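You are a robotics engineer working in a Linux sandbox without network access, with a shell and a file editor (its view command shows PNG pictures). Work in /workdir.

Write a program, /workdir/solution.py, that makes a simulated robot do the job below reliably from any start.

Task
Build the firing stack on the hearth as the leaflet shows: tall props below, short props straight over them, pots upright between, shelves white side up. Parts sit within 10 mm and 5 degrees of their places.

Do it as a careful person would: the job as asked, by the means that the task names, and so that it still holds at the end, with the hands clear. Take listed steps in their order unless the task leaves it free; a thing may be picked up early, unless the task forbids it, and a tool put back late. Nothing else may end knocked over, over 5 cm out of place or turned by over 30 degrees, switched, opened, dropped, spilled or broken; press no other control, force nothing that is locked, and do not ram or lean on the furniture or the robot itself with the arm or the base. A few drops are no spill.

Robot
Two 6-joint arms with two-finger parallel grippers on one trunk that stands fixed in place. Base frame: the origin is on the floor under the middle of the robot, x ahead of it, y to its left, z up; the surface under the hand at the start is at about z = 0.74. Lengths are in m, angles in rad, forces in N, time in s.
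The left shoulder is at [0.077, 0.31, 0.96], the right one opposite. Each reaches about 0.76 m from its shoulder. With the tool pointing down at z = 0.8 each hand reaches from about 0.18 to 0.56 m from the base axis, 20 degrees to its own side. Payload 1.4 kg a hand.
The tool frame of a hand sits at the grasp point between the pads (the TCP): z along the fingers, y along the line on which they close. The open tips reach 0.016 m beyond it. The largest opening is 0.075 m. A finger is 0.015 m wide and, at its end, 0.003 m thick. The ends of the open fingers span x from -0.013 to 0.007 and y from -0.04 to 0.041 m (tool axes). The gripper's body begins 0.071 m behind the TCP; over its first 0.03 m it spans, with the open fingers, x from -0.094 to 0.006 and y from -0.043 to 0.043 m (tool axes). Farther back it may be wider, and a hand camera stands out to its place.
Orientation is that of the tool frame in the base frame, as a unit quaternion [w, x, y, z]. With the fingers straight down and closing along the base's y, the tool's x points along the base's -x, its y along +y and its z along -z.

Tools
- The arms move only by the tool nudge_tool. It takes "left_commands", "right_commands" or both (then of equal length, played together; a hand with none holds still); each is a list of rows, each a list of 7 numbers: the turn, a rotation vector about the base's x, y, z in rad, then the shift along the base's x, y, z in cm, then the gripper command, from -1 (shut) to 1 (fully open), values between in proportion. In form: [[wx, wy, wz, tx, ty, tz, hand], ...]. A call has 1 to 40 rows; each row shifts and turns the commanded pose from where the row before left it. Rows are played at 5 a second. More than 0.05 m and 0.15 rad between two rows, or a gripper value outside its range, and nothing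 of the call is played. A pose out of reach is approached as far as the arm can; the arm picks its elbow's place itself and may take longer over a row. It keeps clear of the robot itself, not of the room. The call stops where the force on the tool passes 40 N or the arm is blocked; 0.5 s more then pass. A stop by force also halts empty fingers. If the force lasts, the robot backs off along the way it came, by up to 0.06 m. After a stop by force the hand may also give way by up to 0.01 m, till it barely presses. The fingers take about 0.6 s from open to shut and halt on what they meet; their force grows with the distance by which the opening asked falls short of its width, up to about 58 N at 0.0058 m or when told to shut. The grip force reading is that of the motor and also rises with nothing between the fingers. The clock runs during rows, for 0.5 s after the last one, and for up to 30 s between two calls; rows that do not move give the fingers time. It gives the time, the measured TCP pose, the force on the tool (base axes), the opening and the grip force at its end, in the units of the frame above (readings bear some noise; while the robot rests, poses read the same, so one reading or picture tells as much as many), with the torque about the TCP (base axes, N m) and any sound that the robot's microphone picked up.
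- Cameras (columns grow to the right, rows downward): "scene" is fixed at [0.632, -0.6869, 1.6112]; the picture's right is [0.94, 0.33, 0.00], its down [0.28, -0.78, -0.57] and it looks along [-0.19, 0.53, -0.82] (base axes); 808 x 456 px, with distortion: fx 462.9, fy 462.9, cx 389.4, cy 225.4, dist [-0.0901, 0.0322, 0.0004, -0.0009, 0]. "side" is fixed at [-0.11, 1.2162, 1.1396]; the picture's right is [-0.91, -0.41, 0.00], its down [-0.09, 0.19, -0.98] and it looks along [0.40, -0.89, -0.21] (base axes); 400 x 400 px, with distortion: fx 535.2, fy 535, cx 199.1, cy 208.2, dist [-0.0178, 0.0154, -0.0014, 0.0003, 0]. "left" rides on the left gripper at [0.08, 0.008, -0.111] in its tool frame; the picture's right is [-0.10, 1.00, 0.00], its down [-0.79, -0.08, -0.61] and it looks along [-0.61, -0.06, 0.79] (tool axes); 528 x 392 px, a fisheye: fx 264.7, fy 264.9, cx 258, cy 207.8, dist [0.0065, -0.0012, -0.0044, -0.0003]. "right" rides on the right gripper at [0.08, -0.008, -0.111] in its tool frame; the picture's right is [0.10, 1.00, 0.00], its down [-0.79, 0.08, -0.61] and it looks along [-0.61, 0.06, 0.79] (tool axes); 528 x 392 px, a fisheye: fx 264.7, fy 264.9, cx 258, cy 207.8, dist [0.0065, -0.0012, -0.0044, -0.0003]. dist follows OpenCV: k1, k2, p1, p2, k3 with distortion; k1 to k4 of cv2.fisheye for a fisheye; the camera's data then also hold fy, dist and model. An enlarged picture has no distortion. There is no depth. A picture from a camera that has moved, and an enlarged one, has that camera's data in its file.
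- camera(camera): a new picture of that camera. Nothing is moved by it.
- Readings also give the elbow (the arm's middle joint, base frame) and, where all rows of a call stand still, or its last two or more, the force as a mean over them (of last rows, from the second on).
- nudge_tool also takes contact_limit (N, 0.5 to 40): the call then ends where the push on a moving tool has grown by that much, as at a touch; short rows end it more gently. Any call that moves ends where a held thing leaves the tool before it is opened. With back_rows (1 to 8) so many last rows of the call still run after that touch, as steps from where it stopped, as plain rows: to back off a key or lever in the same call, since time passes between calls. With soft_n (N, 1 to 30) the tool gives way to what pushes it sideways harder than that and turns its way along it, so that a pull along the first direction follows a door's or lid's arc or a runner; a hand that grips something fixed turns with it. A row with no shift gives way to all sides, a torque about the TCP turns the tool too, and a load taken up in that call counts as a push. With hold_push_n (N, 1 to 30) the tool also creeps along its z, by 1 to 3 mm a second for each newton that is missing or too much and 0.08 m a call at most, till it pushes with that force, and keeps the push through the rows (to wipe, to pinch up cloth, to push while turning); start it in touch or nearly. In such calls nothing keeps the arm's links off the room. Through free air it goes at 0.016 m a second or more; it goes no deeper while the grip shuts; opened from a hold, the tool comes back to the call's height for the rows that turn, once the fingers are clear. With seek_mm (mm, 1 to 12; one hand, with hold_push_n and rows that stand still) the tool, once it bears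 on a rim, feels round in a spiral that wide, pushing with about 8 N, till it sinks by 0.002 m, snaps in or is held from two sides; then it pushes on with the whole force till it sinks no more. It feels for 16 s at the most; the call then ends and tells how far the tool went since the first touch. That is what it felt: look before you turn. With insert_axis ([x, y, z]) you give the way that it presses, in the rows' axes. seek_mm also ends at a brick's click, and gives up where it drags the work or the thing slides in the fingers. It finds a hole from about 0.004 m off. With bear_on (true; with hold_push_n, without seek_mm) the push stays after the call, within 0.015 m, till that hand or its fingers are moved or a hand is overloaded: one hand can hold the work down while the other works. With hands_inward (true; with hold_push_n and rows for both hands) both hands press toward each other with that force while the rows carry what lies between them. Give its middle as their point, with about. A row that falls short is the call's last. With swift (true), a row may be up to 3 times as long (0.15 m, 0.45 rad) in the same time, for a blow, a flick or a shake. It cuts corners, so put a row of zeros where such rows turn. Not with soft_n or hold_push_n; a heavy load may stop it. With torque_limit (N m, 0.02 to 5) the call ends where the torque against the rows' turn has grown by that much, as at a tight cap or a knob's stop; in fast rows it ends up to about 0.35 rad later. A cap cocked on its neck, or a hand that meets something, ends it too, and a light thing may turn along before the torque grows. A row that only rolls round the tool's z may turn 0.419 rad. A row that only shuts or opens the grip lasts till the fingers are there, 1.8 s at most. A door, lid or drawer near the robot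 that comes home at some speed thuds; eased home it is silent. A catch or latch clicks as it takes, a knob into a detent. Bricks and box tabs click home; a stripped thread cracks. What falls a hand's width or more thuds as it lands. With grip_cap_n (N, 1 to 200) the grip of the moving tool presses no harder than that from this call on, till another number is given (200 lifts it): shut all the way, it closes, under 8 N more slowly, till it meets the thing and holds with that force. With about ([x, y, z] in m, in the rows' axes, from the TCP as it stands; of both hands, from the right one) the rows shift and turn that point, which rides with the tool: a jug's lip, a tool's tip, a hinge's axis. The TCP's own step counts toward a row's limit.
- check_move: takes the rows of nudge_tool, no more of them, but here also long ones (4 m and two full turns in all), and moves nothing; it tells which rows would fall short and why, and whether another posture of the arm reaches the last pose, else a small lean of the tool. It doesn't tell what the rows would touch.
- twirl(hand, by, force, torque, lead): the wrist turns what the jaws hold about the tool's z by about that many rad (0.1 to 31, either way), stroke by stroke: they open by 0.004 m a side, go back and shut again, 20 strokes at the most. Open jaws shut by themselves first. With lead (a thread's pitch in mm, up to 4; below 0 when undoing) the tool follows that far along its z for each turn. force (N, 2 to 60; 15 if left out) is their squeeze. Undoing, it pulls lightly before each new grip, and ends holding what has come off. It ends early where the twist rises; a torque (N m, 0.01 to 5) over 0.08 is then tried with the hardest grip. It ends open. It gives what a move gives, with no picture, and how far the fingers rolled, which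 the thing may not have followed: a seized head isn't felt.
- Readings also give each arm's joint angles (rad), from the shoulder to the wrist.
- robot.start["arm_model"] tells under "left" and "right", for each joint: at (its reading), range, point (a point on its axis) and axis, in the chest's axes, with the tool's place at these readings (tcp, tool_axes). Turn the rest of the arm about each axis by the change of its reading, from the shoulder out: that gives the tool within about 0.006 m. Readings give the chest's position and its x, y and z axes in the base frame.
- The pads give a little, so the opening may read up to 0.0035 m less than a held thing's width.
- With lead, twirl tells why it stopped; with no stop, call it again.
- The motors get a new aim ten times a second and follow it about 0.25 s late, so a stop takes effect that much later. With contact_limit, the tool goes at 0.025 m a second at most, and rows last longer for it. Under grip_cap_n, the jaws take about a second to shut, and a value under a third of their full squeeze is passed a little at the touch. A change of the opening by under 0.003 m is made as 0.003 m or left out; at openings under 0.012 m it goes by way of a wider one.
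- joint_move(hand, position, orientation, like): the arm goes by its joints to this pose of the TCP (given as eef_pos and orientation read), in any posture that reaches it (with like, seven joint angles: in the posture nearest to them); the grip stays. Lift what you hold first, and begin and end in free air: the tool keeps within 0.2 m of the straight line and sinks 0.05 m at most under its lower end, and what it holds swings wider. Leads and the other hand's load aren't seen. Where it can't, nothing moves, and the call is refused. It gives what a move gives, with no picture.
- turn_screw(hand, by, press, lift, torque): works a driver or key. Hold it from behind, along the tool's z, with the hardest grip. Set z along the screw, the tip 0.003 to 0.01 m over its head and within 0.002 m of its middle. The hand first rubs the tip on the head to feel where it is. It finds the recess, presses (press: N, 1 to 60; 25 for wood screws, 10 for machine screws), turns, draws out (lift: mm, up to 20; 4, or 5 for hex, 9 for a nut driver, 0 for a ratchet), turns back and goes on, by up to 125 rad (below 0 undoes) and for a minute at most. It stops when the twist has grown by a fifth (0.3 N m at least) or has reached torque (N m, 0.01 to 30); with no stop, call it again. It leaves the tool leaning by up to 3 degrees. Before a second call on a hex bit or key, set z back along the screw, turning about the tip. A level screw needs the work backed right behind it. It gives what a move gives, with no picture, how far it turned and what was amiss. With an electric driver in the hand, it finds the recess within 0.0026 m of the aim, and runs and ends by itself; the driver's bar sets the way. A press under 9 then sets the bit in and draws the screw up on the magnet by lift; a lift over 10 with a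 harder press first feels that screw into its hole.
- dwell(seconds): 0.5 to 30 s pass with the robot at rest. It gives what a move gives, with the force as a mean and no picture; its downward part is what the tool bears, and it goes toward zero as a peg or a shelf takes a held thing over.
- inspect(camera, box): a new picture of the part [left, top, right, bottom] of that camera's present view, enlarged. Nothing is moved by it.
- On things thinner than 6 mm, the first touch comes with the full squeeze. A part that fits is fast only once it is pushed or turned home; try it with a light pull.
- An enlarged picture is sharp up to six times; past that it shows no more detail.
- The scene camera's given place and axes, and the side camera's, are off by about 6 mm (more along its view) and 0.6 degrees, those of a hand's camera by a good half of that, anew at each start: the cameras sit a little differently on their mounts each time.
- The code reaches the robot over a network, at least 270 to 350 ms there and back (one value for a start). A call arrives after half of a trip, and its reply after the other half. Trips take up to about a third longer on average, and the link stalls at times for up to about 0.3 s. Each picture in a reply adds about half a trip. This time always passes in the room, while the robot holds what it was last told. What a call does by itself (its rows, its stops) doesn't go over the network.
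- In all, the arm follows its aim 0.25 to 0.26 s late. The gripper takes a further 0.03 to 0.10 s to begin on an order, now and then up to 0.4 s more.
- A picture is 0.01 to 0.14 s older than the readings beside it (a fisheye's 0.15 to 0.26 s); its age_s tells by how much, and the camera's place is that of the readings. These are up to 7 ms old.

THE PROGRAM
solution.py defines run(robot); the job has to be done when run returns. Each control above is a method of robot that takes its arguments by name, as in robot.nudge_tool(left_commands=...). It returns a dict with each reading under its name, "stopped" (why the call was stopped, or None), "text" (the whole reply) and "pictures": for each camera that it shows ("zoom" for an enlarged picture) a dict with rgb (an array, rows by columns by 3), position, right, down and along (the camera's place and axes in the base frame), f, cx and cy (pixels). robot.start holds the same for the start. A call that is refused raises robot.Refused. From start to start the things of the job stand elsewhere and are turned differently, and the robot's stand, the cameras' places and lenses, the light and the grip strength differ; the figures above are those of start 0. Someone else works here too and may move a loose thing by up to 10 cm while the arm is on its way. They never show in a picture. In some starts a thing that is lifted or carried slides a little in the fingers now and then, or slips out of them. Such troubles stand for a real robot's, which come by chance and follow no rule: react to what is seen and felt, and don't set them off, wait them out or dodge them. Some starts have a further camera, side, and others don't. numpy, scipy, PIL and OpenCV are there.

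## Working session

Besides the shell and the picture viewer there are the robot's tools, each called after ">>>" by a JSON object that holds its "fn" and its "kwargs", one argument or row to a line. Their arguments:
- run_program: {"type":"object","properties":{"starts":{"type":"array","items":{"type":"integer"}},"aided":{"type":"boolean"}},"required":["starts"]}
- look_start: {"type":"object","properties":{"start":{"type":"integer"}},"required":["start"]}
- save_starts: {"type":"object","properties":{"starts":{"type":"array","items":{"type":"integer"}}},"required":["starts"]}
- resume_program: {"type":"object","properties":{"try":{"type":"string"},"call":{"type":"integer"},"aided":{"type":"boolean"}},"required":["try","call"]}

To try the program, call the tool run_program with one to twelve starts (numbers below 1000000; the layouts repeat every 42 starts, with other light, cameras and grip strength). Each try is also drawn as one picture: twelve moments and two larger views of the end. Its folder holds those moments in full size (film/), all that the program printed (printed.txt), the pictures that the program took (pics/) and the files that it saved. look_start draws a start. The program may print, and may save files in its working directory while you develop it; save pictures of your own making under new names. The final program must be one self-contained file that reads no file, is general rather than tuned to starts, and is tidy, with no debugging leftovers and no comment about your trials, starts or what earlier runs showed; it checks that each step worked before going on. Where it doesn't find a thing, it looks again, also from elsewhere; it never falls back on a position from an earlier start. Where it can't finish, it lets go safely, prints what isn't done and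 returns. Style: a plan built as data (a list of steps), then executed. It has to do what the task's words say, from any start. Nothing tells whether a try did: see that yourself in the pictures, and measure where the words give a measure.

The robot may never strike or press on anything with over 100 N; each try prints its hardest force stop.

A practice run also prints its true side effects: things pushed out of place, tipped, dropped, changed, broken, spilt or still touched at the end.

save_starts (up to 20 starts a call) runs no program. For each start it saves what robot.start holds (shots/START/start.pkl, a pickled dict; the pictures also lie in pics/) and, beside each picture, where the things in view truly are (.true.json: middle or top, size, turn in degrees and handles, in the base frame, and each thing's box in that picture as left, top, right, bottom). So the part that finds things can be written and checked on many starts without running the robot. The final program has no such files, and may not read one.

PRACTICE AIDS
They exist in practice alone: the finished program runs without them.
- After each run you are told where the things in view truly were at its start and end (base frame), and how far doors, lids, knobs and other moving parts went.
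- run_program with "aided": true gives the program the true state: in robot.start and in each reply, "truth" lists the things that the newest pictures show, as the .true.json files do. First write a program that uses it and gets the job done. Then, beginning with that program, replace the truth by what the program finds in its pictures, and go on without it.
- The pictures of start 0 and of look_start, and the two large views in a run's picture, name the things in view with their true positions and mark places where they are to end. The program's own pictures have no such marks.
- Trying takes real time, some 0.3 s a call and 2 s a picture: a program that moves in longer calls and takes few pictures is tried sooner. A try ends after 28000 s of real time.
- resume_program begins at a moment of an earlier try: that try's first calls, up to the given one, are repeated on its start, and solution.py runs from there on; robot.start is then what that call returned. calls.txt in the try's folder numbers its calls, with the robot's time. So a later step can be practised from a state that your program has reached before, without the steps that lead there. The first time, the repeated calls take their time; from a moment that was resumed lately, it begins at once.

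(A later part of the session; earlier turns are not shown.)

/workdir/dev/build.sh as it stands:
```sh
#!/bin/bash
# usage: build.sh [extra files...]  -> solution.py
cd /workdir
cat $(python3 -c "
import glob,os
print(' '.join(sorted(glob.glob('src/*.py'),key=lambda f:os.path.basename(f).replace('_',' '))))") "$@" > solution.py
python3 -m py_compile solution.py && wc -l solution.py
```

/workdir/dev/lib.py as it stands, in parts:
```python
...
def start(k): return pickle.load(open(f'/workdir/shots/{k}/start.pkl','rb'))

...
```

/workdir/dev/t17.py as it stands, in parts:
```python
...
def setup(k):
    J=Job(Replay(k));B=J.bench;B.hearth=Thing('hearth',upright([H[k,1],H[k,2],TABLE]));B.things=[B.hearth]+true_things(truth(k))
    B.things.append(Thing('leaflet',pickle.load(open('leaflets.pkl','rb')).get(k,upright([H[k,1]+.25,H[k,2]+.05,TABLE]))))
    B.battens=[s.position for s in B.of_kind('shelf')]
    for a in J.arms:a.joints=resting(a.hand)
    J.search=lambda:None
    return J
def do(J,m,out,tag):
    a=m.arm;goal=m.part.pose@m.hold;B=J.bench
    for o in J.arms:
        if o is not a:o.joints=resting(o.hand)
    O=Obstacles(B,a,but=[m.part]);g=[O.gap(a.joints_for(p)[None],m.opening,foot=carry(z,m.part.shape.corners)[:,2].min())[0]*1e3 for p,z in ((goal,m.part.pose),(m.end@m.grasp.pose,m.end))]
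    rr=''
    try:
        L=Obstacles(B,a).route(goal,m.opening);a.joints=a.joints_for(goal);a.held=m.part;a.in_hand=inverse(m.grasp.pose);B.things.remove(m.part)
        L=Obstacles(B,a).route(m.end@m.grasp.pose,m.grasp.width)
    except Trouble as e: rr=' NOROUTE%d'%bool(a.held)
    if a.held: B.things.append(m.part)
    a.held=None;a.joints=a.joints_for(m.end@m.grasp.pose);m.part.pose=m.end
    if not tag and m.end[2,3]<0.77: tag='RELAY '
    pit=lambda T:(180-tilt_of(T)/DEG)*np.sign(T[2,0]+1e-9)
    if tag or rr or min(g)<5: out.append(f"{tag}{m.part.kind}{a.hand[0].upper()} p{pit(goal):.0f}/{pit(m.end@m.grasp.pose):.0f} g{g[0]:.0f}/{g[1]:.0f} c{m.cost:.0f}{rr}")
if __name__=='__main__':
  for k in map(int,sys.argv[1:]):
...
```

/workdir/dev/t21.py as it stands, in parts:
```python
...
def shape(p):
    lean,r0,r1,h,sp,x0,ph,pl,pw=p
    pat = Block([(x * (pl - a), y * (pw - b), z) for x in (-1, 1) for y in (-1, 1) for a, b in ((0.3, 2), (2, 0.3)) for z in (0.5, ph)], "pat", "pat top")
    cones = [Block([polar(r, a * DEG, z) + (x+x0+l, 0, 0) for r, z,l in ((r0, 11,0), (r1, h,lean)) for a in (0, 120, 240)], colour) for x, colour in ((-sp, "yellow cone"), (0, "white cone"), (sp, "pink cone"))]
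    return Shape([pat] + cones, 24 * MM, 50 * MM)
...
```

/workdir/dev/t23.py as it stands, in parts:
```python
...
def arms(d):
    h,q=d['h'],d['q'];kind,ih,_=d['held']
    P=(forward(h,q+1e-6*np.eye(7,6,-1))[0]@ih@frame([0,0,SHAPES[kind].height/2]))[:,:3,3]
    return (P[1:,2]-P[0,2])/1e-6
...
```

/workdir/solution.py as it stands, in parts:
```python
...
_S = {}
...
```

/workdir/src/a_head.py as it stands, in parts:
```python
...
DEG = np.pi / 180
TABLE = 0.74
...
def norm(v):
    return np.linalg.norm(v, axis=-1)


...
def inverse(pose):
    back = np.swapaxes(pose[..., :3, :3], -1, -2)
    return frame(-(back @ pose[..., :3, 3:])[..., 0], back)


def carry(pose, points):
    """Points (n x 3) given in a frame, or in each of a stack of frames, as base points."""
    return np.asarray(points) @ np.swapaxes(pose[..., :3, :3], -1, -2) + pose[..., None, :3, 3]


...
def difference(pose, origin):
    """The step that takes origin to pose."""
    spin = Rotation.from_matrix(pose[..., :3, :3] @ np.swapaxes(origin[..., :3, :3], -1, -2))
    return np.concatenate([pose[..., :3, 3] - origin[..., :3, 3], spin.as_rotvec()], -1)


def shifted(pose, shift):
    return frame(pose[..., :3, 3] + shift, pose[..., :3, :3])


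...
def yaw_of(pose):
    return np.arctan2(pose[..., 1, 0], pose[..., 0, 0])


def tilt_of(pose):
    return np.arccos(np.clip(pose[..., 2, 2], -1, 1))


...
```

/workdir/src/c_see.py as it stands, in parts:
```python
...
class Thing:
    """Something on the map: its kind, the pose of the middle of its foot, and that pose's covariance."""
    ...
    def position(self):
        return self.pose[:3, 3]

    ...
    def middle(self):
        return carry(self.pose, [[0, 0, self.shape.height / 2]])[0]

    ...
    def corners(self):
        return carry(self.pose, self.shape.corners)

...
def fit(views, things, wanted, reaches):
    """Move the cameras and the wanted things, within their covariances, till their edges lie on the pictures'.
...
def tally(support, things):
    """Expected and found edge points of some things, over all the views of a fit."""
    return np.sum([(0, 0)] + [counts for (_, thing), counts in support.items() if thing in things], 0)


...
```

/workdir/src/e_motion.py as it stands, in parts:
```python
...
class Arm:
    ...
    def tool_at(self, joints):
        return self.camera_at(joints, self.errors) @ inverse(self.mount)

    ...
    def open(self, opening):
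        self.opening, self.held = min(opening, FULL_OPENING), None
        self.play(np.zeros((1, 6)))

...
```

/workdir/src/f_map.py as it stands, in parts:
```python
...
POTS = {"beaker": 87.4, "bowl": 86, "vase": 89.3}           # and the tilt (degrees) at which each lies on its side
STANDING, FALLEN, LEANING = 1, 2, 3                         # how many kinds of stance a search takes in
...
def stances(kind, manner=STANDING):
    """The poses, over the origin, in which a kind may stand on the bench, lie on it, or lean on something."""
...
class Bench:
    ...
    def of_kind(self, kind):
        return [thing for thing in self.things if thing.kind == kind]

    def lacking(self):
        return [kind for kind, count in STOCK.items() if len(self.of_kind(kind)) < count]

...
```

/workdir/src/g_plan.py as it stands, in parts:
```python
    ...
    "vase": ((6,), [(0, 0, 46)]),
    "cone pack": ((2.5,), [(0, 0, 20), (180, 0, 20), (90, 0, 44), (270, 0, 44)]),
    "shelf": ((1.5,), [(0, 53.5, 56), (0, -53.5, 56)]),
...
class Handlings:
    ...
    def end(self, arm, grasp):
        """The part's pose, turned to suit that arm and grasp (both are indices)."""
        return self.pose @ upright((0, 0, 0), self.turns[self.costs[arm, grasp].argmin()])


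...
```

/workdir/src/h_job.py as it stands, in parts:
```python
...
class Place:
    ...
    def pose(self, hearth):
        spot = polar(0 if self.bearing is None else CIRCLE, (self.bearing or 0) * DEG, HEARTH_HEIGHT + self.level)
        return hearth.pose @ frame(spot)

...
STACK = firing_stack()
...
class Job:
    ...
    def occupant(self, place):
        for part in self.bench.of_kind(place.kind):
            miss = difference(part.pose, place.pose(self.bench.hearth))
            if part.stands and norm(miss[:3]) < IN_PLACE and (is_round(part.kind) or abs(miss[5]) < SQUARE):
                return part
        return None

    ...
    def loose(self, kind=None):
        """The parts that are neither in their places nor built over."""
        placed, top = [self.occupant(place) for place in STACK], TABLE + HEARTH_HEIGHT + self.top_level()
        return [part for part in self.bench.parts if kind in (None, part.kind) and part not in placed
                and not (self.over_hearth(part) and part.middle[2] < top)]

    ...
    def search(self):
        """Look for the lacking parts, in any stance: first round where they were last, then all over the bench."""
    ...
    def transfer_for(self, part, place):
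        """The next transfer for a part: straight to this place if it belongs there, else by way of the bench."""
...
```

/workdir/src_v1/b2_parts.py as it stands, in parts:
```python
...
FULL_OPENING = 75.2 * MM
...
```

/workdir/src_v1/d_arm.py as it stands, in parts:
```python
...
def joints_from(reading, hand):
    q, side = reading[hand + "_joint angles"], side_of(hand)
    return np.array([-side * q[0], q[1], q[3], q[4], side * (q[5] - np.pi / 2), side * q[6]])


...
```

```bash
cd /workdir/dev; sed -i 's/np.sign(T\[2,0\]+1e-9)/np.sign(1e-9-T[2,0])/' t17.py; cat > t27.py <<'E'
from t17 import *
def scenario(seed):
    rng=np.random.default_rng(seed);k=rng.integers(40);J=setup(k);B=J.bench
    n=rng.choice([i for i,p in enumerate(STACK) if p.kind!='shelf'])
    for pl in STACK[:n]:
        c=J.loose(pl.kind)
        if c: c[rng.integers(len(c))].pose=pl.pose(B.hearth)
    pl=STACK[n];c=J.loose(pl.kind)
    if not c: return None
    part=c[0];B.things.remove(part);S=stances(pl.kind,FALLEN)
    for _ in range(1000):
        at=part.position+(B.hearth.position-part.position)*rng.uniform(0,.7)+rng.normal(0,.05,3);at[2]=0
        st=S[-1] if pl.kind in POTS and rng.random()<.15 else S[rng.integers(len(S) if pl.kind!='cone pack' else len(S))]
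        P=shifted(st,at);C=carry(P,part.shape.corners)
        if at[0]>B.hearth.position[0]-.18 and at[0]<B.hearth.position[0]+.17 and all(norm(C[:,:2]-t.position[:2]).min()>t.shape.radius for t in B.things if t.kind!='leaflet'): break
    part.pose=P;B.things.append(part);return k,J,pl,part
if __name__=='__main__':
  for seed in range(int(sys.argv[1]),int(sys.argv[2])):
    s=scenario(seed)
    if not s: continue
    k,J,pl,part=s;out=[];t0=time.time();d=f"{seed} L{k} {pl.kind} t{tilt_of(part.pose)/DEG:.0f} at {(part.middle[:2]*1e3).round()} ax{np.arctan2(*part.pose[1::-1,2])/DEG:.0f} free{min(norm(part.corners[:,:2]-t.position[:2]).min()-t.shape.radius for t in J.bench.things if t.kind!='leaflet' and t is not part)*1e3:.0f}"
    for i in range(5):
        m=J.transfer_for(part,pl)
        if not m: out.append('FAIL');break
        do(J,m,out,'' if m.part is part else 'OTHER ')
        if part.stands: break
    print(d,'%.0fs'%(time.time()-t0),' | '.join(o.replace('RELAY '+pl.kind,'') for o in out),flush=True)
E
(python3 t27.py 0 35 > /tmp/a.txt 2>&1 & python3 t27.py 35 70 > /tmp/b.txt 2>&1; wait); cat /tmp/a.txt /tmp/b.txt | cut -c1-230
```

```text
0 L34 short prop t90 at [314. -89.] ax-80 free10 2s R p46/-45 g3/15 c5
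1 L18 short prop t90 at [320. 204.] ax180 free65 3s L p-22/-20 g9/16 c4 | L p-38/52 g8/24 c1
2 L33 beaker t87 at [285. -18.] ax-40 free12 1s FAIL
3 L32 tall prop t90 at [488. 185.] ax160 free5 0s FAIL
4 L29 vase t89 at [ 566. -219.] ax140 free44 0s FAIL
5 L26 bowl t86 at [ 378. -401.] ax140 free46 1s R p49/-38 g8/18 c1
6 L17 short prop t90 at [369.   7.] ax-120 free13 2s R p46/-45 g4/15 c3
7 L37 short prop t90 at [474. -90.] ax160 free17 3s R p22/20 g5/15 c6 | R p45/-45 g13/15 c1
8 L28 beaker t180 at [557. -62.] ax0 free62 4s L p55/-38 g6/16 c5 | R p49/-38 g16/41 c0
9 L16 cone pack t90 at [445.  57.] ax180 free3 0s FAIL
10 L31 vase t89 at [ 553. -120.] ax40 free98 2s R p37/37 g20/20 c4 | R p-37/52 g20/17 c0
11 L5 tall prop t90 at [337.  40.] ax-100 free13 1s L p-33/58 g8/28 c1
12 L24 beaker t87 at [ 356. -114.] ax-120 free5 2s FAIL
13 L35 cone pack t90 at [448. 259.] ax-80 free80 0s FAIL
14 L6 bowl t86 at [ 519. -210.] ax60 free17 2s R p40/40 g18/20 c4 | R p-35/52 g20/13 c0
15 L37 bowl t86 at [496. 519.] ax-160 free132 1s L p41/-45 g12/4 c3
16 L21 short prop t90 at [435. 173.] ax0 free7 1s L p45/-45 g7/15 c1
17 L29 bowl t86 at [ 455. -344.] ax140 free160 1s R p49/-38 g20/18 c0
18 L35 beaker t87 at [ 383. -289.] ax180 free25 1s R p37/-52 g5/16 c2
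19 L23 beaker t87 at [ 467. -470.] ax-40 free93 4s R p39/38 g20/14 c4 | L p-35/52 g20/39 c0
20 L35 beaker t87 at [326. -66.] ax-40 free13 2s FAIL
21 L12 bowl t86 at [384. 205.] ax60 free57 1s L p-34/52 g20/13 c1
22 L30 beaker t87 at [ 237. -463.] ax-140 free122 1s R p-37/52 g16/39 c0
23 L1 bowl t86 at [660. 139.] ax-140 free28 0s FAIL
24 L15 beaker t87 at [ 264. -202.] ax-120 free17 4s R p20/17 g20/20 c4 | R p-35/52 g20/39 c0
25 L20 tall prop t90 at [331. 205.] ax-160 free23 2s L p-22/-20 g4/16 c7 | L p-32/58 g15/29 c0
26 L34 short prop t90 at [305.  31.] ax-20 free26 4s L p22/20 g2/15 c13 | R p45/-45 g13/15 c1
27 L0 bowl t86 at [359. 169.] ax100 free12 1s L p-35/52 g2/13 c9
28 L26 bowl t86 at [319.  68.] ax120 free72 1s L p49/-38 g20/18 c0
29 L37 tall prop t90 at [334.  76.] ax-140 free19 1s R p45/-45 g13/19 c1
30 L4 beaker t87 at [ 473. -448.] ax-80 free40 1s R p-31/58 g20/10 c1
31 L21 cone pack t90 at [359. 419.] ax40 free266 6s L p-20/-20 g20/19 c5 | R p52/-38 g12/6 c2
32 L35 tall prop t90 at [405. 193.] ax-60 free10 1s L p45/-45 g13/37 c1
33 L35 short prop t90 at [414. 220.] ax160 free55 1s L p45/-45 g13/15 c1
34 L2 tall prop t90 at [282.  94.] ax160 free18 0s R p32/-58 g9/11 c2
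35 L4 beaker t87 at [ 560. -156.] ax-20 free7 3s R p38/39 g7/20 c4 | L p-35/52 g18/39 c0
36 L15 tall prop t90 at [320. 194.] ax-40 free13 1s L p45/-45 g9/19 c1
37 L6 bowl t86 at [447. 485.] ax80 free94 2s L p40/40 g20/20 c4 | R p-35/52 g20/13 c0
38 L9 short prop t90 at [480.  20.] ax-60 free4 1s L p45/-45 g13/15 c1
39 L39 short prop t90 at [ 282. -114.] ax-80 free26 2s R p45/-45 g9/15 c1
40 L22 bowl t86 at [428. 246.] ax-60 free66 2s L p40/40 g20/20 c4 | R p-34/52 g20/13 c0
41 L26 vase t89 at [ 288. -341.] ax120 free153 1s L p52/-38 g14/20 c1
42 L3 bowl t86 at [460. 138.] ax140 free61 1s L p49/-38 g20/18 c0
43 L20 bowl t86 at [563. 465.] ax-140 free20 2s L p19/19 g9/20 c4 | L p49/-38 g20/18 c0
44 L26 tall prop t90 at [261. -29.] ax140 free45 1s R p32/-58 g11/11 c1
45 L36 short prop t90 at [491. 168.] ax120 free22 1s L p45/-45 g13/15 c1
46 L20 cone pack t90 at [515. 246.] ax120 free65 2s L p52/-38 g12/6 c2
47 L3 bowl t86 at [419. 300.] ax100 free24 1s L p-41/45 g11/20 c1
48 L5 beaker t87 at [ 597. -266.] ax-80 free4 1s R p31/-58 g20/4 c4
49 L1 beaker t87 at [ 475. -477.] ax180 free15 1s R p50/-38 g15/27 c1
50 L31 bowl t86 at [ 368. -303.] ax-120 free129 1s R p-35/52 g20/13 c1
51 L15 vase t89 at [ 480. -193.] ax80 free119 3s L p52/-38 g5/20 c2
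52 L38 short prop t90 at [ 438. -156.] ax140 free49 1s L p45/-45 g13/15 c1
53 L30 tall prop t90 at [ 299. -179.] ax-160 free11 0s FAIL
54 L12 beaker t87 at [ 639. -231.] ax140 free34 1s R p43/-45 g20/30 c1
55 L38 bowl t180 at [ 499. -162.] ax0 free35 1s FAIL
56 L14 bowl t86 at [437. 500.] ax20 free44 2s L p50/50 g20/20 c4 | R p-35/52 g20/13 c1
57 L2 bowl t86 at [368. 325.] ax140 free41 1s L p49/-38 g20/18 c1
58 L20 beaker t180 at [ 349. -201.] ax0 free44 3s R p55/-38 g6/16 c5 | L p49/-38 g19/29 c0
59 L31 short prop t90 at [358. -84.] ax60 free95 1s R p45/-45 g13/15 c1
60 L6 beaker t87 at [ 428. -154.] ax0 free10 2s R p39/39 g14/20 c4 | R p-31/58 g20/22 c0
61 L16 beaker t87 at [ 576. -463.] ax-100 free65 1s R p31/-58 g20/4 c6
62 L17 short prop t90 at [ 436. -202.] ax-120 free5 2s OTHER shelfR p20/20 g7/7 c3 | R p45/-45 g13/15 c1
63 L18 short prop t90 at [387. 231.] ax100 free13 2s L p-39/52 g3/24 c5
64 L20 vase t89 at [461. -97.] ax20 free16 2s R p47/47 g14/20 c4 | L p-37/52 g20/17 c0
65 L6 tall prop t90 at [367.  63.] ax100 free27 0s L p45/-45 g13/37 c1
66 L37 cone pack t90 at [599. 212.] ax80 free61 0s FAIL
67 L31 beaker t87 at [441. -45.] ax160 free4 1s L p43/-45 g11/25 c1
68 L19 short prop t90 at [315. 110.] ax-140 free56 2s L p-33/58 g8/7 c1
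69 L2 short prop t90 at [275. 242.] ax-120 free127 2s L p-38/52 g8/24 c1
```

```bash
cd /workdir; cat > dev/dbg.py <<'E'


# ======================================================================== development logging
import pickle, time, traceback, sys
np.set_printoptions(precision=1, suppress=True, linewidth=200)
_LOG = []; _run = run; _JOB = []; _T = [0.0, None]; _S = {}; _CFG = dict(drop=0.0, most=0, keep=True, kinds=None)
_KIND={'tall kiln prop':'tall prop','short kiln prop':'short prop','raw blue beaker':'beaker','raw pink bowl':'bowl','kiln shelf':'shelf','raw green vase':'vase','cone pack':'cone pack'}
_U = np.r_[[1e3] * 3, [1 / DEG] * 3]
class _Spy:
    def __init__(s, r): s.r = r; s.start = r.start; s.Refused = r.Refused; s.n = 0; s.pics = 0; s.drops = 0; s.rng = np.random.default_rng(int(abs(r.start['left_eef_pos'][0]) * 1e4) + _CFG.get('seed', 0))
    def __getattr__(s, name):
        f = getattr(s.r, name)
        def g(**k):
            fake = False
            if name == 'nudge_tool' and _S.pop('carry', None) and s.drops < _CFG['most'] and s.rng.random() < _CFG['drop']:
                key = list(k)[0]; R = np.array(k[key]); a = _JOB[0].arms[key[0] == 'r']; n = s.rng.integers(5, 18)
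                if a.held and n + 3 < len(R) and (_CFG['kinds'] is None or a.held.kind in _CFG['kinds']):
                    R = np.vstack([R[:n + 2], np.zeros((4, 7))]); R[n:, 6] = min(1, 2 * (a.width + .008) / FULL_OPENING - 1); R[-2:, 6] = -1; k = {key: R.tolist()}; fake = True; s.drops += 1; print('FORCED DROP row', n)
            r = f(**k); s.n += 1; _T[0] = r.get('time', 0)
            if fake: r['stopped'] = 'the held thing left the tool'
            if name in ('camera', 'inspect'): _T[1] = r.get('truth'); s.pics += 1
            _LOG.append((name, k, r))
            if name == 'nudge_tool' and _JOB:
                h = 'left' if 'left_commands' in k else 'right'; a = _JOB[0].arms[h == 'right']; R = np.array(k[h + '_commands']); j = joints_from(r, h)
                T = a.tool_at(j)
                print(f"   #{s.n} t{_T[0]:.0f} {h[0]} {_S.get('m')} n{len(R)} cmd", R[:, 3:6].sum(0) * 10, 'did', difference(T, a.tool)[:3] * 1e3, 'at', T[:3, 3] * 1e3, 'lag', difference(a.tool_at(a.aim + a.sag(j)) if a.in_hand is not None or not a.held else T, T)[:3] * 1e3, 'F', np.array(r[h + '_contact_force']), f"w{r[h+'_width']*1e3:.1f} g{r[h+'_finger_force']}", r['stopped'] or '', *[l for l in r['text'].split('\n') if 'ound' in l or 'hud' in l])
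            return r
        return g
def _wrap(cls, name, after=None, before=None):
    f = getattr(cls, name)
    def g(*a, **k):
        if before: before(*a, **k)
        r = f(*a, **k)
        if after: after(r, *a, **k)
        return r
    setattr(cls, name, g)
def _true(t):
    c = [o for o in (_T[1] or []) if _KIND.get(o['name']) == t.kind]
    if not c: return ''
    H = _JOB[0].bench.hearth.position; G = np.array([round(H[0] / .05 + .2) * .05 - .01, round(H[1] / .05) * .05, TABLE]); m = t.middle - H + G
    o = min(c, key=lambda o: norm(np.array(o['centre']) - m)); return f"err{(m - o['centre']) * 1e3} tilt {tilt_of(t.pose) / DEG:.1f}/{o['tilt']}" + (f" yaw {yaw_of(t.pose)/DEG:.0f}/{o['yaw']}" if t.kind == 'cone pack' else '')
def _reg0(b, v, a): _S['p'] = v.pose; _S['th'] = list(b.things)
def _reg(s, b, v, a):
    _S['s'] = s; _S['v'] = v
    _LOG.append(('view', dict(pose=v.pose, things=[(t.kind, t.pose) for t in b.things], missed=[(t.kind, t.pose) for t in b.missed], held=a.held and (a.held.kind, a.held.pose), hand=a.hand, mount=a.mount, width=a.width), None))
    low = [(t.kind, c) for (_, t), c in s.items() if c[0] > 20 and c[1] < .4 * c[0]]
    print(f"   look{len([1 for e in _LOG if e[0] == 'view']) - 1} {a.hand[0]}", tally(s, _S['th']), 'corr', difference(v.pose @ inverse(a.mount), _S['p'] @ inverse(a.mount)) * _U, 'LOW' if low else '', *low)
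_wrap(Bench, 'register', _reg, _reg0)
_wrap(Bench, 'forget', None, lambda b, p: print('FORGET', p.kind, p.middle * 1e3, _true(p)))
_wrap(Job, '__init__', lambda r, j, *a: _JOB.append(j))
def _found(r, b, views, manners=1, near=None):
    if manners > 1: _LOG.append(('discover', dict(n=len(views)), None))
    if r or manners > 1: print('   found' if manners == 1 else f'FOUND cpu {time.process_time():.0f}', *[(t.kind, (t.middle * 1e3).round().tolist(), _true(t), tally(fit(views, b.things, [Thing(t.kind, t.pose)], [2])[0], b.things).tolist() if 0 else '') for t in r])
_wrap(Bench, 'discover', _found)
_wrap(Job, 'survey', lambda r, j: print('SURVEY lacking', j.bench.lacking(), 'hearth', j.bench.hearth.position * 1e3, f'{yaw_of(j.bench.hearth.pose) / DEG:.1f}', 'leaflet', [((t.position - j.bench.hearth.position) * 1e3, round(yaw_of(t.pose) / DEG)) for t in j.bench.of_kind('leaflet')], 'mounts', *[np.median(a.mounts, 0)[:3] * 1e3 for a in j.arms]))
_wrap(Job, 'search', None, lambda j: j.bench.lacking() and print('SEARCH', j.bench.lacking(), f'cpu {time.process_time():.0f}'))
_wrap(Job, 'confirm', lambda r, j, a, p: print('   confirm', p.kind, tally(_S['s'], [p]), 'rel', (p.position - j.bench.hearth.position) * 1e3, _true(p)))
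def _load(r, j, a):
    print('   load slid', r * _U, _true(a.held)); _LOG.append(('zoom', dict(in_hand=_S['ih']), None))
_wrap(Job, 'check_load', _load, lambda j, a: _S.update(ih=a.in_hand))
_pit = lambda T: (180 - tilt_of(T) / DEG) * np.sign(1e-9 - T[2, 0])
_wrap(Job, 'take', None, lambda j, t: print(f"TAKE {t.part.kind} {t.arm.hand} pitch {_pit(t.part.pose @ t.hold):.0f}/{_pit(t.end @ t.grasp.pose):.0f} tilt {tilt_of(t.part.pose) / DEG:.0f}/{tilt_of(t.end) / DEG:.0f} cost {t.cost:.1f} at", t.part.position * 1e3, f'cpu {time.process_time():.0f}'))
def _put0(j, a, end): print('PUT', end[:3, 3] * 1e3); _S['part'] = a.held; _S['carry'] = True
_wrap(Job, 'put', lambda r, j, a, end: print(f"DONE {_S['part'].kind} off", difference(_S['part'].pose, end) * _U), _put0)
for _m in ('follow', 'settle', 'lower', 'relax', 'open', 'shut'): _wrap(Arm, _m, lambda r, *a, **k: _S.update(m='glide'), lambda *a, _m=_m, **k: _S.update(m=_m))
def run(robot):
    spy = _Spy(robot)
    try: _run(spy)
    except Exception: traceback.print_exc(file=sys.stdout)
    for e in _LOG:
        if e[2]: e[2].pop('text', None)
    if _CFG['keep']: pickle.dump((robot.start, _LOG), open('log.pkl', 'wb'))
    print(' ' * 3000); print('END calls', spy.n, 'pics', spy.pics, 'filled', sum(_JOB[0].occupant(p) is not None for p in STACK), f'cpu {time.process_time():.0f}')
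E
cat > dev/sum.py <<'E'
import sys,re,glob
for f in sorted(glob.glob(f'/workdir/runs/{sys.argv[1]}*/printed.txt')):
    print('==',f.split('/')[-2]);cur='';worst=0;odd=False
    for l in open(f):
        if l.startswith('TAKE'):
            cur=l.strip();m=re.search(r'tilt (\d+)/(\d+)',l);odd=int(m[1])+int(m[2])>0
            if odd: print('  ',cur[:130])
        elif l.startswith('PUT'):
            if float(l.strip('PUT []\n').split()[2])<770 and not odd: print('  ',cur.split(' at ')[0],'-> bench',l[4:].strip())
        elif l.startswith('   load'):
            m=re.search(r'slid \[(.*?)\](?: err\[(.*?)\] tilt (.*?)/(\d+))?',l);s=[float(x) for x in m[1].split()]
            e=[float(x) for x in (m[2] or '0').split()]
            if max(map(abs,s))>3 or max(map(abs,e))>3.5 or m[3] and abs(float(m[3])-int(m[4]))>3: print('    ',cur.split(' pitch')[0][5:],l.strip())
        elif l.startswith('DONE'):
            o=[float(x) for x in re.search(r'\[(.*?)\]',l)[1].split()];d=(o[0]**2+o[1]**2)**.5;worst=max(worst,d)
            if d>3.5 or abs(o[5])>2.5: print('    ',l.strip())
        elif l.startswith('SURVEY'):
            if 'lacking []' not in l or 'leaflet []' in l: print('  >',l[:200])
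        elif l.startswith('END'): print('  ',l.strip(),'worst %.1f'%worst)
        elif not l.startswith(' ') and not l.startswith('The firing'): print('  >',l.strip()[:230])
E
dev/build.sh dev/dbg.py
```

```text
1882 solution.py
```

>>> {"fn": "run_program", "kwargs": {
  "starts": [7,8],
  "aided": true
}}

```text
start 7: the program ran to its end; ended at 107 s after 37 calls; force stops 0; side effects: setting tall1 is still touched; picture: runs/014_start7/film.png
truly, at the start (base frame, m): tall kiln prop middle [0.387, 0.0, 0.777], turned -145.0 degrees; raw blue beaker middle [0.409, -0.104, 0.77], turned -176.0 degrees; tall kiln prop middle [0.458, 0.145, 0.777], turned -112.0 degrees; raw blue beaker middle [0.532, -0.578, 0.77], turned -123.0 degrees; tall kiln prop middle [0.389, 0.227, 0.777], turned -99.0 degrees; raw blue beaker middle [0.657, -0.518, 0.77], turned -94.0 degrees; kiln shelf middle [0.6, 0.137, 0.759], turned -76.0 degrees; short kiln prop middle [0.454, 0.058, 0.762], turned -107.0 degrees; raw pink bowl middle [0.414, 0.299, 0.756], turned 56.0 degrees; short kiln prop middle [0.469, -0.282, 0.762], turned -61.0 degrees; raw pink bowl middle [0.666, 0.32, 0.756], turned -94.0 degrees; short kiln prop middle [0.436, -0.188, 0.762], turned -98.0 degrees; raw pink bowl middle [0.397, -0.406, 0.756], turned -135.0 degrees; kiln shelf middle [0.608, -0.291, 0.759], turned -104.0 degrees; raw green vase middle [0.465, -0.484, 0.771], turned 174.0 degrees; cone pack middle [0.405, 0.112, 0.765], turned 92.0 degrees
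truly, at the end (base frame, m): tall kiln prop middle [0.387, 0.0, 0.777], turned -145.0 degrees; raw blue beaker middle [0.409, -0.104, 0.77], turned -176.0 degrees; tall kiln prop middle [0.458, 0.146, 0.778], turned -112.0 degrees; raw blue beaker middle [0.532, -0.578, 0.77], turned -123.0 degrees; tall kiln prop middle [0.389, 0.227, 0.777], turned -99.0 degrees; raw blue beaker middle [0.657, -0.518, 0.77], turned -94.0 degrees; kiln shelf middle [0.6, 0.137, 0.759], turned -76.0 degrees; short kiln prop middle [0.454, 0.058, 0.762], turned -107.0 degrees; raw pink bowl middle [0.414, 0.299, 0.756], turned 56.0 degrees; short kiln prop middle [0.469, -0.282, 0.762], turned -61.0 degrees; raw pink bowl middle [0.666, 0.32, 0.756], turned -94.0 degrees; short kiln prop middle [0.436, -0.188, 0.762], turned -98.0 degrees; raw pink bowl middle [0.397, -0.406, 0.756], turned -135.0 degrees; kiln shelf middle [0.608, -0.291, 0.759], turned -104.0 degrees; raw green vase middle [0.465, -0.484, 0.771], turned 174.0 degrees; cone pack middle [0.405, 0.112, 0.765], turned 92.0 degrees
                                                                                                                                                                                                                                                                                                                                                                                                                                                                                                                                                                                                                                                                                                                                                                                                                                                                                                                                                                                                                                                                                                                                                                                                                                                                                                                                                   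                                                                                                                                                                                                                                                                                                                                                                                                                                                                                                                                                                                                                                                                                                                                                                                                                                                                                                                                                                                                                                                                                                                                                                                                           
END calls 37 pics 13 filled 0 cpu 34

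start 8: the program ran to its end; ended at 104 s after 33 calls; force stops 0; side effects: setting tall1 is still touched; picture: runs/014_start8/film.png
truly, at the start (base frame, m): tall kiln prop middle [0.29, 0.027, 0.777], turned -25.0 degrees; raw blue beaker middle [0.522, -0.051, 0.77], turned 146.0 degrees; tall kiln prop middle [0.256, 0.183, 0.777], turned -88.0 degrees; raw blue beaker middle [0.256, -0.145, 0.77], turned -60.0 degrees; tall kiln prop middle [0.26, 0.229, 0.777], turned -113.0 degrees; raw blue beaker middle [0.539, -0.365, 0.77], turned -124.0 degrees; kiln shelf middle [0.388, 0.188, 0.759], turned -91.0 degrees; short kiln prop middle [0.306, 0.072, 0.762], turned -90.0 degrees; raw pink bowl middle [0.301, 0.351, 0.756], turned -40.0 degrees; short kiln prop middle [0.232, -0.011, 0.762], turned -136.0 degrees; raw pink bowl middle [0.517, 0.186, 0.756], turned 3.0 degrees; short kiln prop middle [0.239, -0.22, 0.762], turned 74.0 degrees; raw pink bowl middle [0.427, -0.49, 0.756], turned 6.0 degrees; kiln shelf middle [0.405, -0.275, 0.759], turned -90.0 degrees; raw green vase middle [0.276, -0.383, 0.771], turned 60.0 degrees; cone pack middle [0.378, 0.314, 0.765], turned 118.0 degrees
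truly, at the end (base frame, m): tall kiln prop middle [0.29, 0.027, 0.777], turned -25.0 degrees; raw blue beaker middle [0.522, -0.051, 0.77], turned 146.0 degrees; tall kiln prop middle [0.255, 0.183, 0.778], turned -89.0 degrees; raw blue beaker middle [0.256, -0.145, 0.77], turned -60.0 degrees; tall kiln prop middle [0.26, 0.229, 0.777], turned -113.0 degrees; raw blue beaker middle [0.539, -0.365, 0.77], turned -124.0 degrees; kiln shelf middle [0.388, 0.188, 0.759], turned -91.0 degrees; short kiln prop middle [0.306, 0.072, 0.762], turned -90.0 degrees; raw pink bowl middle [0.301, 0.351, 0.756], turned -40.0 degrees; short kiln prop middle [0.232, -0.011, 0.762], turned -136.0 degrees; raw pink bowl middle [0.517, 0.186, 0.756], turned 3.0 degrees; short kiln prop middle [0.239, -0.22, 0.762], turned 74.0 degrees; raw pink bowl middle [0.427, -0.49, 0.756], turned 6.0 degrees; kiln shelf middle [0.405, -0.275, 0.759], turned -90.0 degrees; raw green vase middle [0.276, -0.383, 0.771], turned 60.0 degrees; cone pack middle [0.378, 0.314, 0.765], turned 118.0 degrees
                                                                                                                                                                                                                                                                                                                                                                                                                                                                                                                                                                                                                                                                                                                                                                                                                                                                                                                                                                                                                                                                                                                                                                                                                                                                                                                                                          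                                                                                                                                                                                                                                                                                                                                                                                                                                                                                                                                                                                                                                                                                                                                                                                                                                                                                                                                                                                                                                                                                                                                                                                                    
END calls 33 pics 13 filled 0 cpu 36
```

```bash
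cd /workdir; ls; ls runs | tail -5; cat runs/014_start7/printed.txt | grep -v '^\s*$' | cut -c1-300 | tail -40
```

```text
__pycache__
dev
pics
runs
shots
solution.py
src
src_v1
start0
013_start6
013_start7
013_start8
014_start7
014_start8
         ~~~~^^^^^
  File "solution.py", line 1804, in run
    left = execute(build_plan(job), job)
  File "solution.py", line 1795, in execute
    plan[index].do()
    ~~~~~~~~~~~~~~^^
  File "solution.py", line 1747, in fill
    self.move(self.choose(place))
    ~~~~~~~~~^^^^^^^^^^^^^^^^^^^^
  File "solution.py", line 1676, in move
    self.put(transfer.arm, transfer.end)
    ~~~~~~~~^^^^^^^^^^^^^^^^^^^^^^^^^^^^
  File "solution.py", line 1842, in g
    r = f(*a, **k)
  File "solution.py", line 1650, in put
    self.travel(arm, tool_for(0))
    ~~~~~~~~~~~^^^^^^^^^^^^^^^^^^
  File "solution.py", line 1455, in travel
    arm.follow(Obstacles(self.bench, arm).route(goal, arm.width if arm.held else max(arm.opening, opening)))
    ~~~~~~~~~~^^^^^^^^^^^^^^^^^^^^^^^^^^^^^^^^^^^^^^^^^^^^^^^^^^^^^^^^^^^^^^^^^^^^^^^^^^^^^^^^^^^^^^^^^^^^^^
  File "solution.py", line 1842, in g
    r = f(*a, **k)
  File "solution.py", line 798, in follow
    self.lead([leg - self.sag(leg) for leg in legs], 0.045)
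                     ~~~~~~~~^^^^^
  File "solution.py", line 706, in sag
    tools = forward(self.hand, joints[..., None, :] + 1e-6 * np.eye(7, 6, -1))[0]
            ~~~~~~~^^^^^^^^^^^^^^^^^^^^^^^^^^^^^^^^^^^^^^^^^^^^^^^^^^^^^^^^^^^
  File "solution.py", line 611, in forward
    axes = tool_axes(heading, np.pi - shoulder - elbow - pitch, yaw) @ upright(0 * out, -roll)[..., :3, :3]
                                                                       ~~~~~~~^^^^^^^^^^^^^^^^
  File "solution.py", line 53, in upright
    return frame(position, turn(np.multiply.outer(yaw, UP)))
                           ~~~~^^^^^^^^^^^^^^^^^^^^^^^^^^^^
  File "solution.py", line 41, in turn
    return Rotation.from_rotvec(vector).as_matrix()
           ~~~~~~~~~~~~~~~~~~~~^^^^^^^^
  File "scipy/spatial/transform/_rotation.pyx", line 1280, in scipy.spatial.transform._rotation.Rotation.from_rotvec
ValueError: Expected `rot_vec` to have shape (3,) or (N, 3), got (11, 7, 3)
END calls 37 pics 13 filled 0 cpu 34
```

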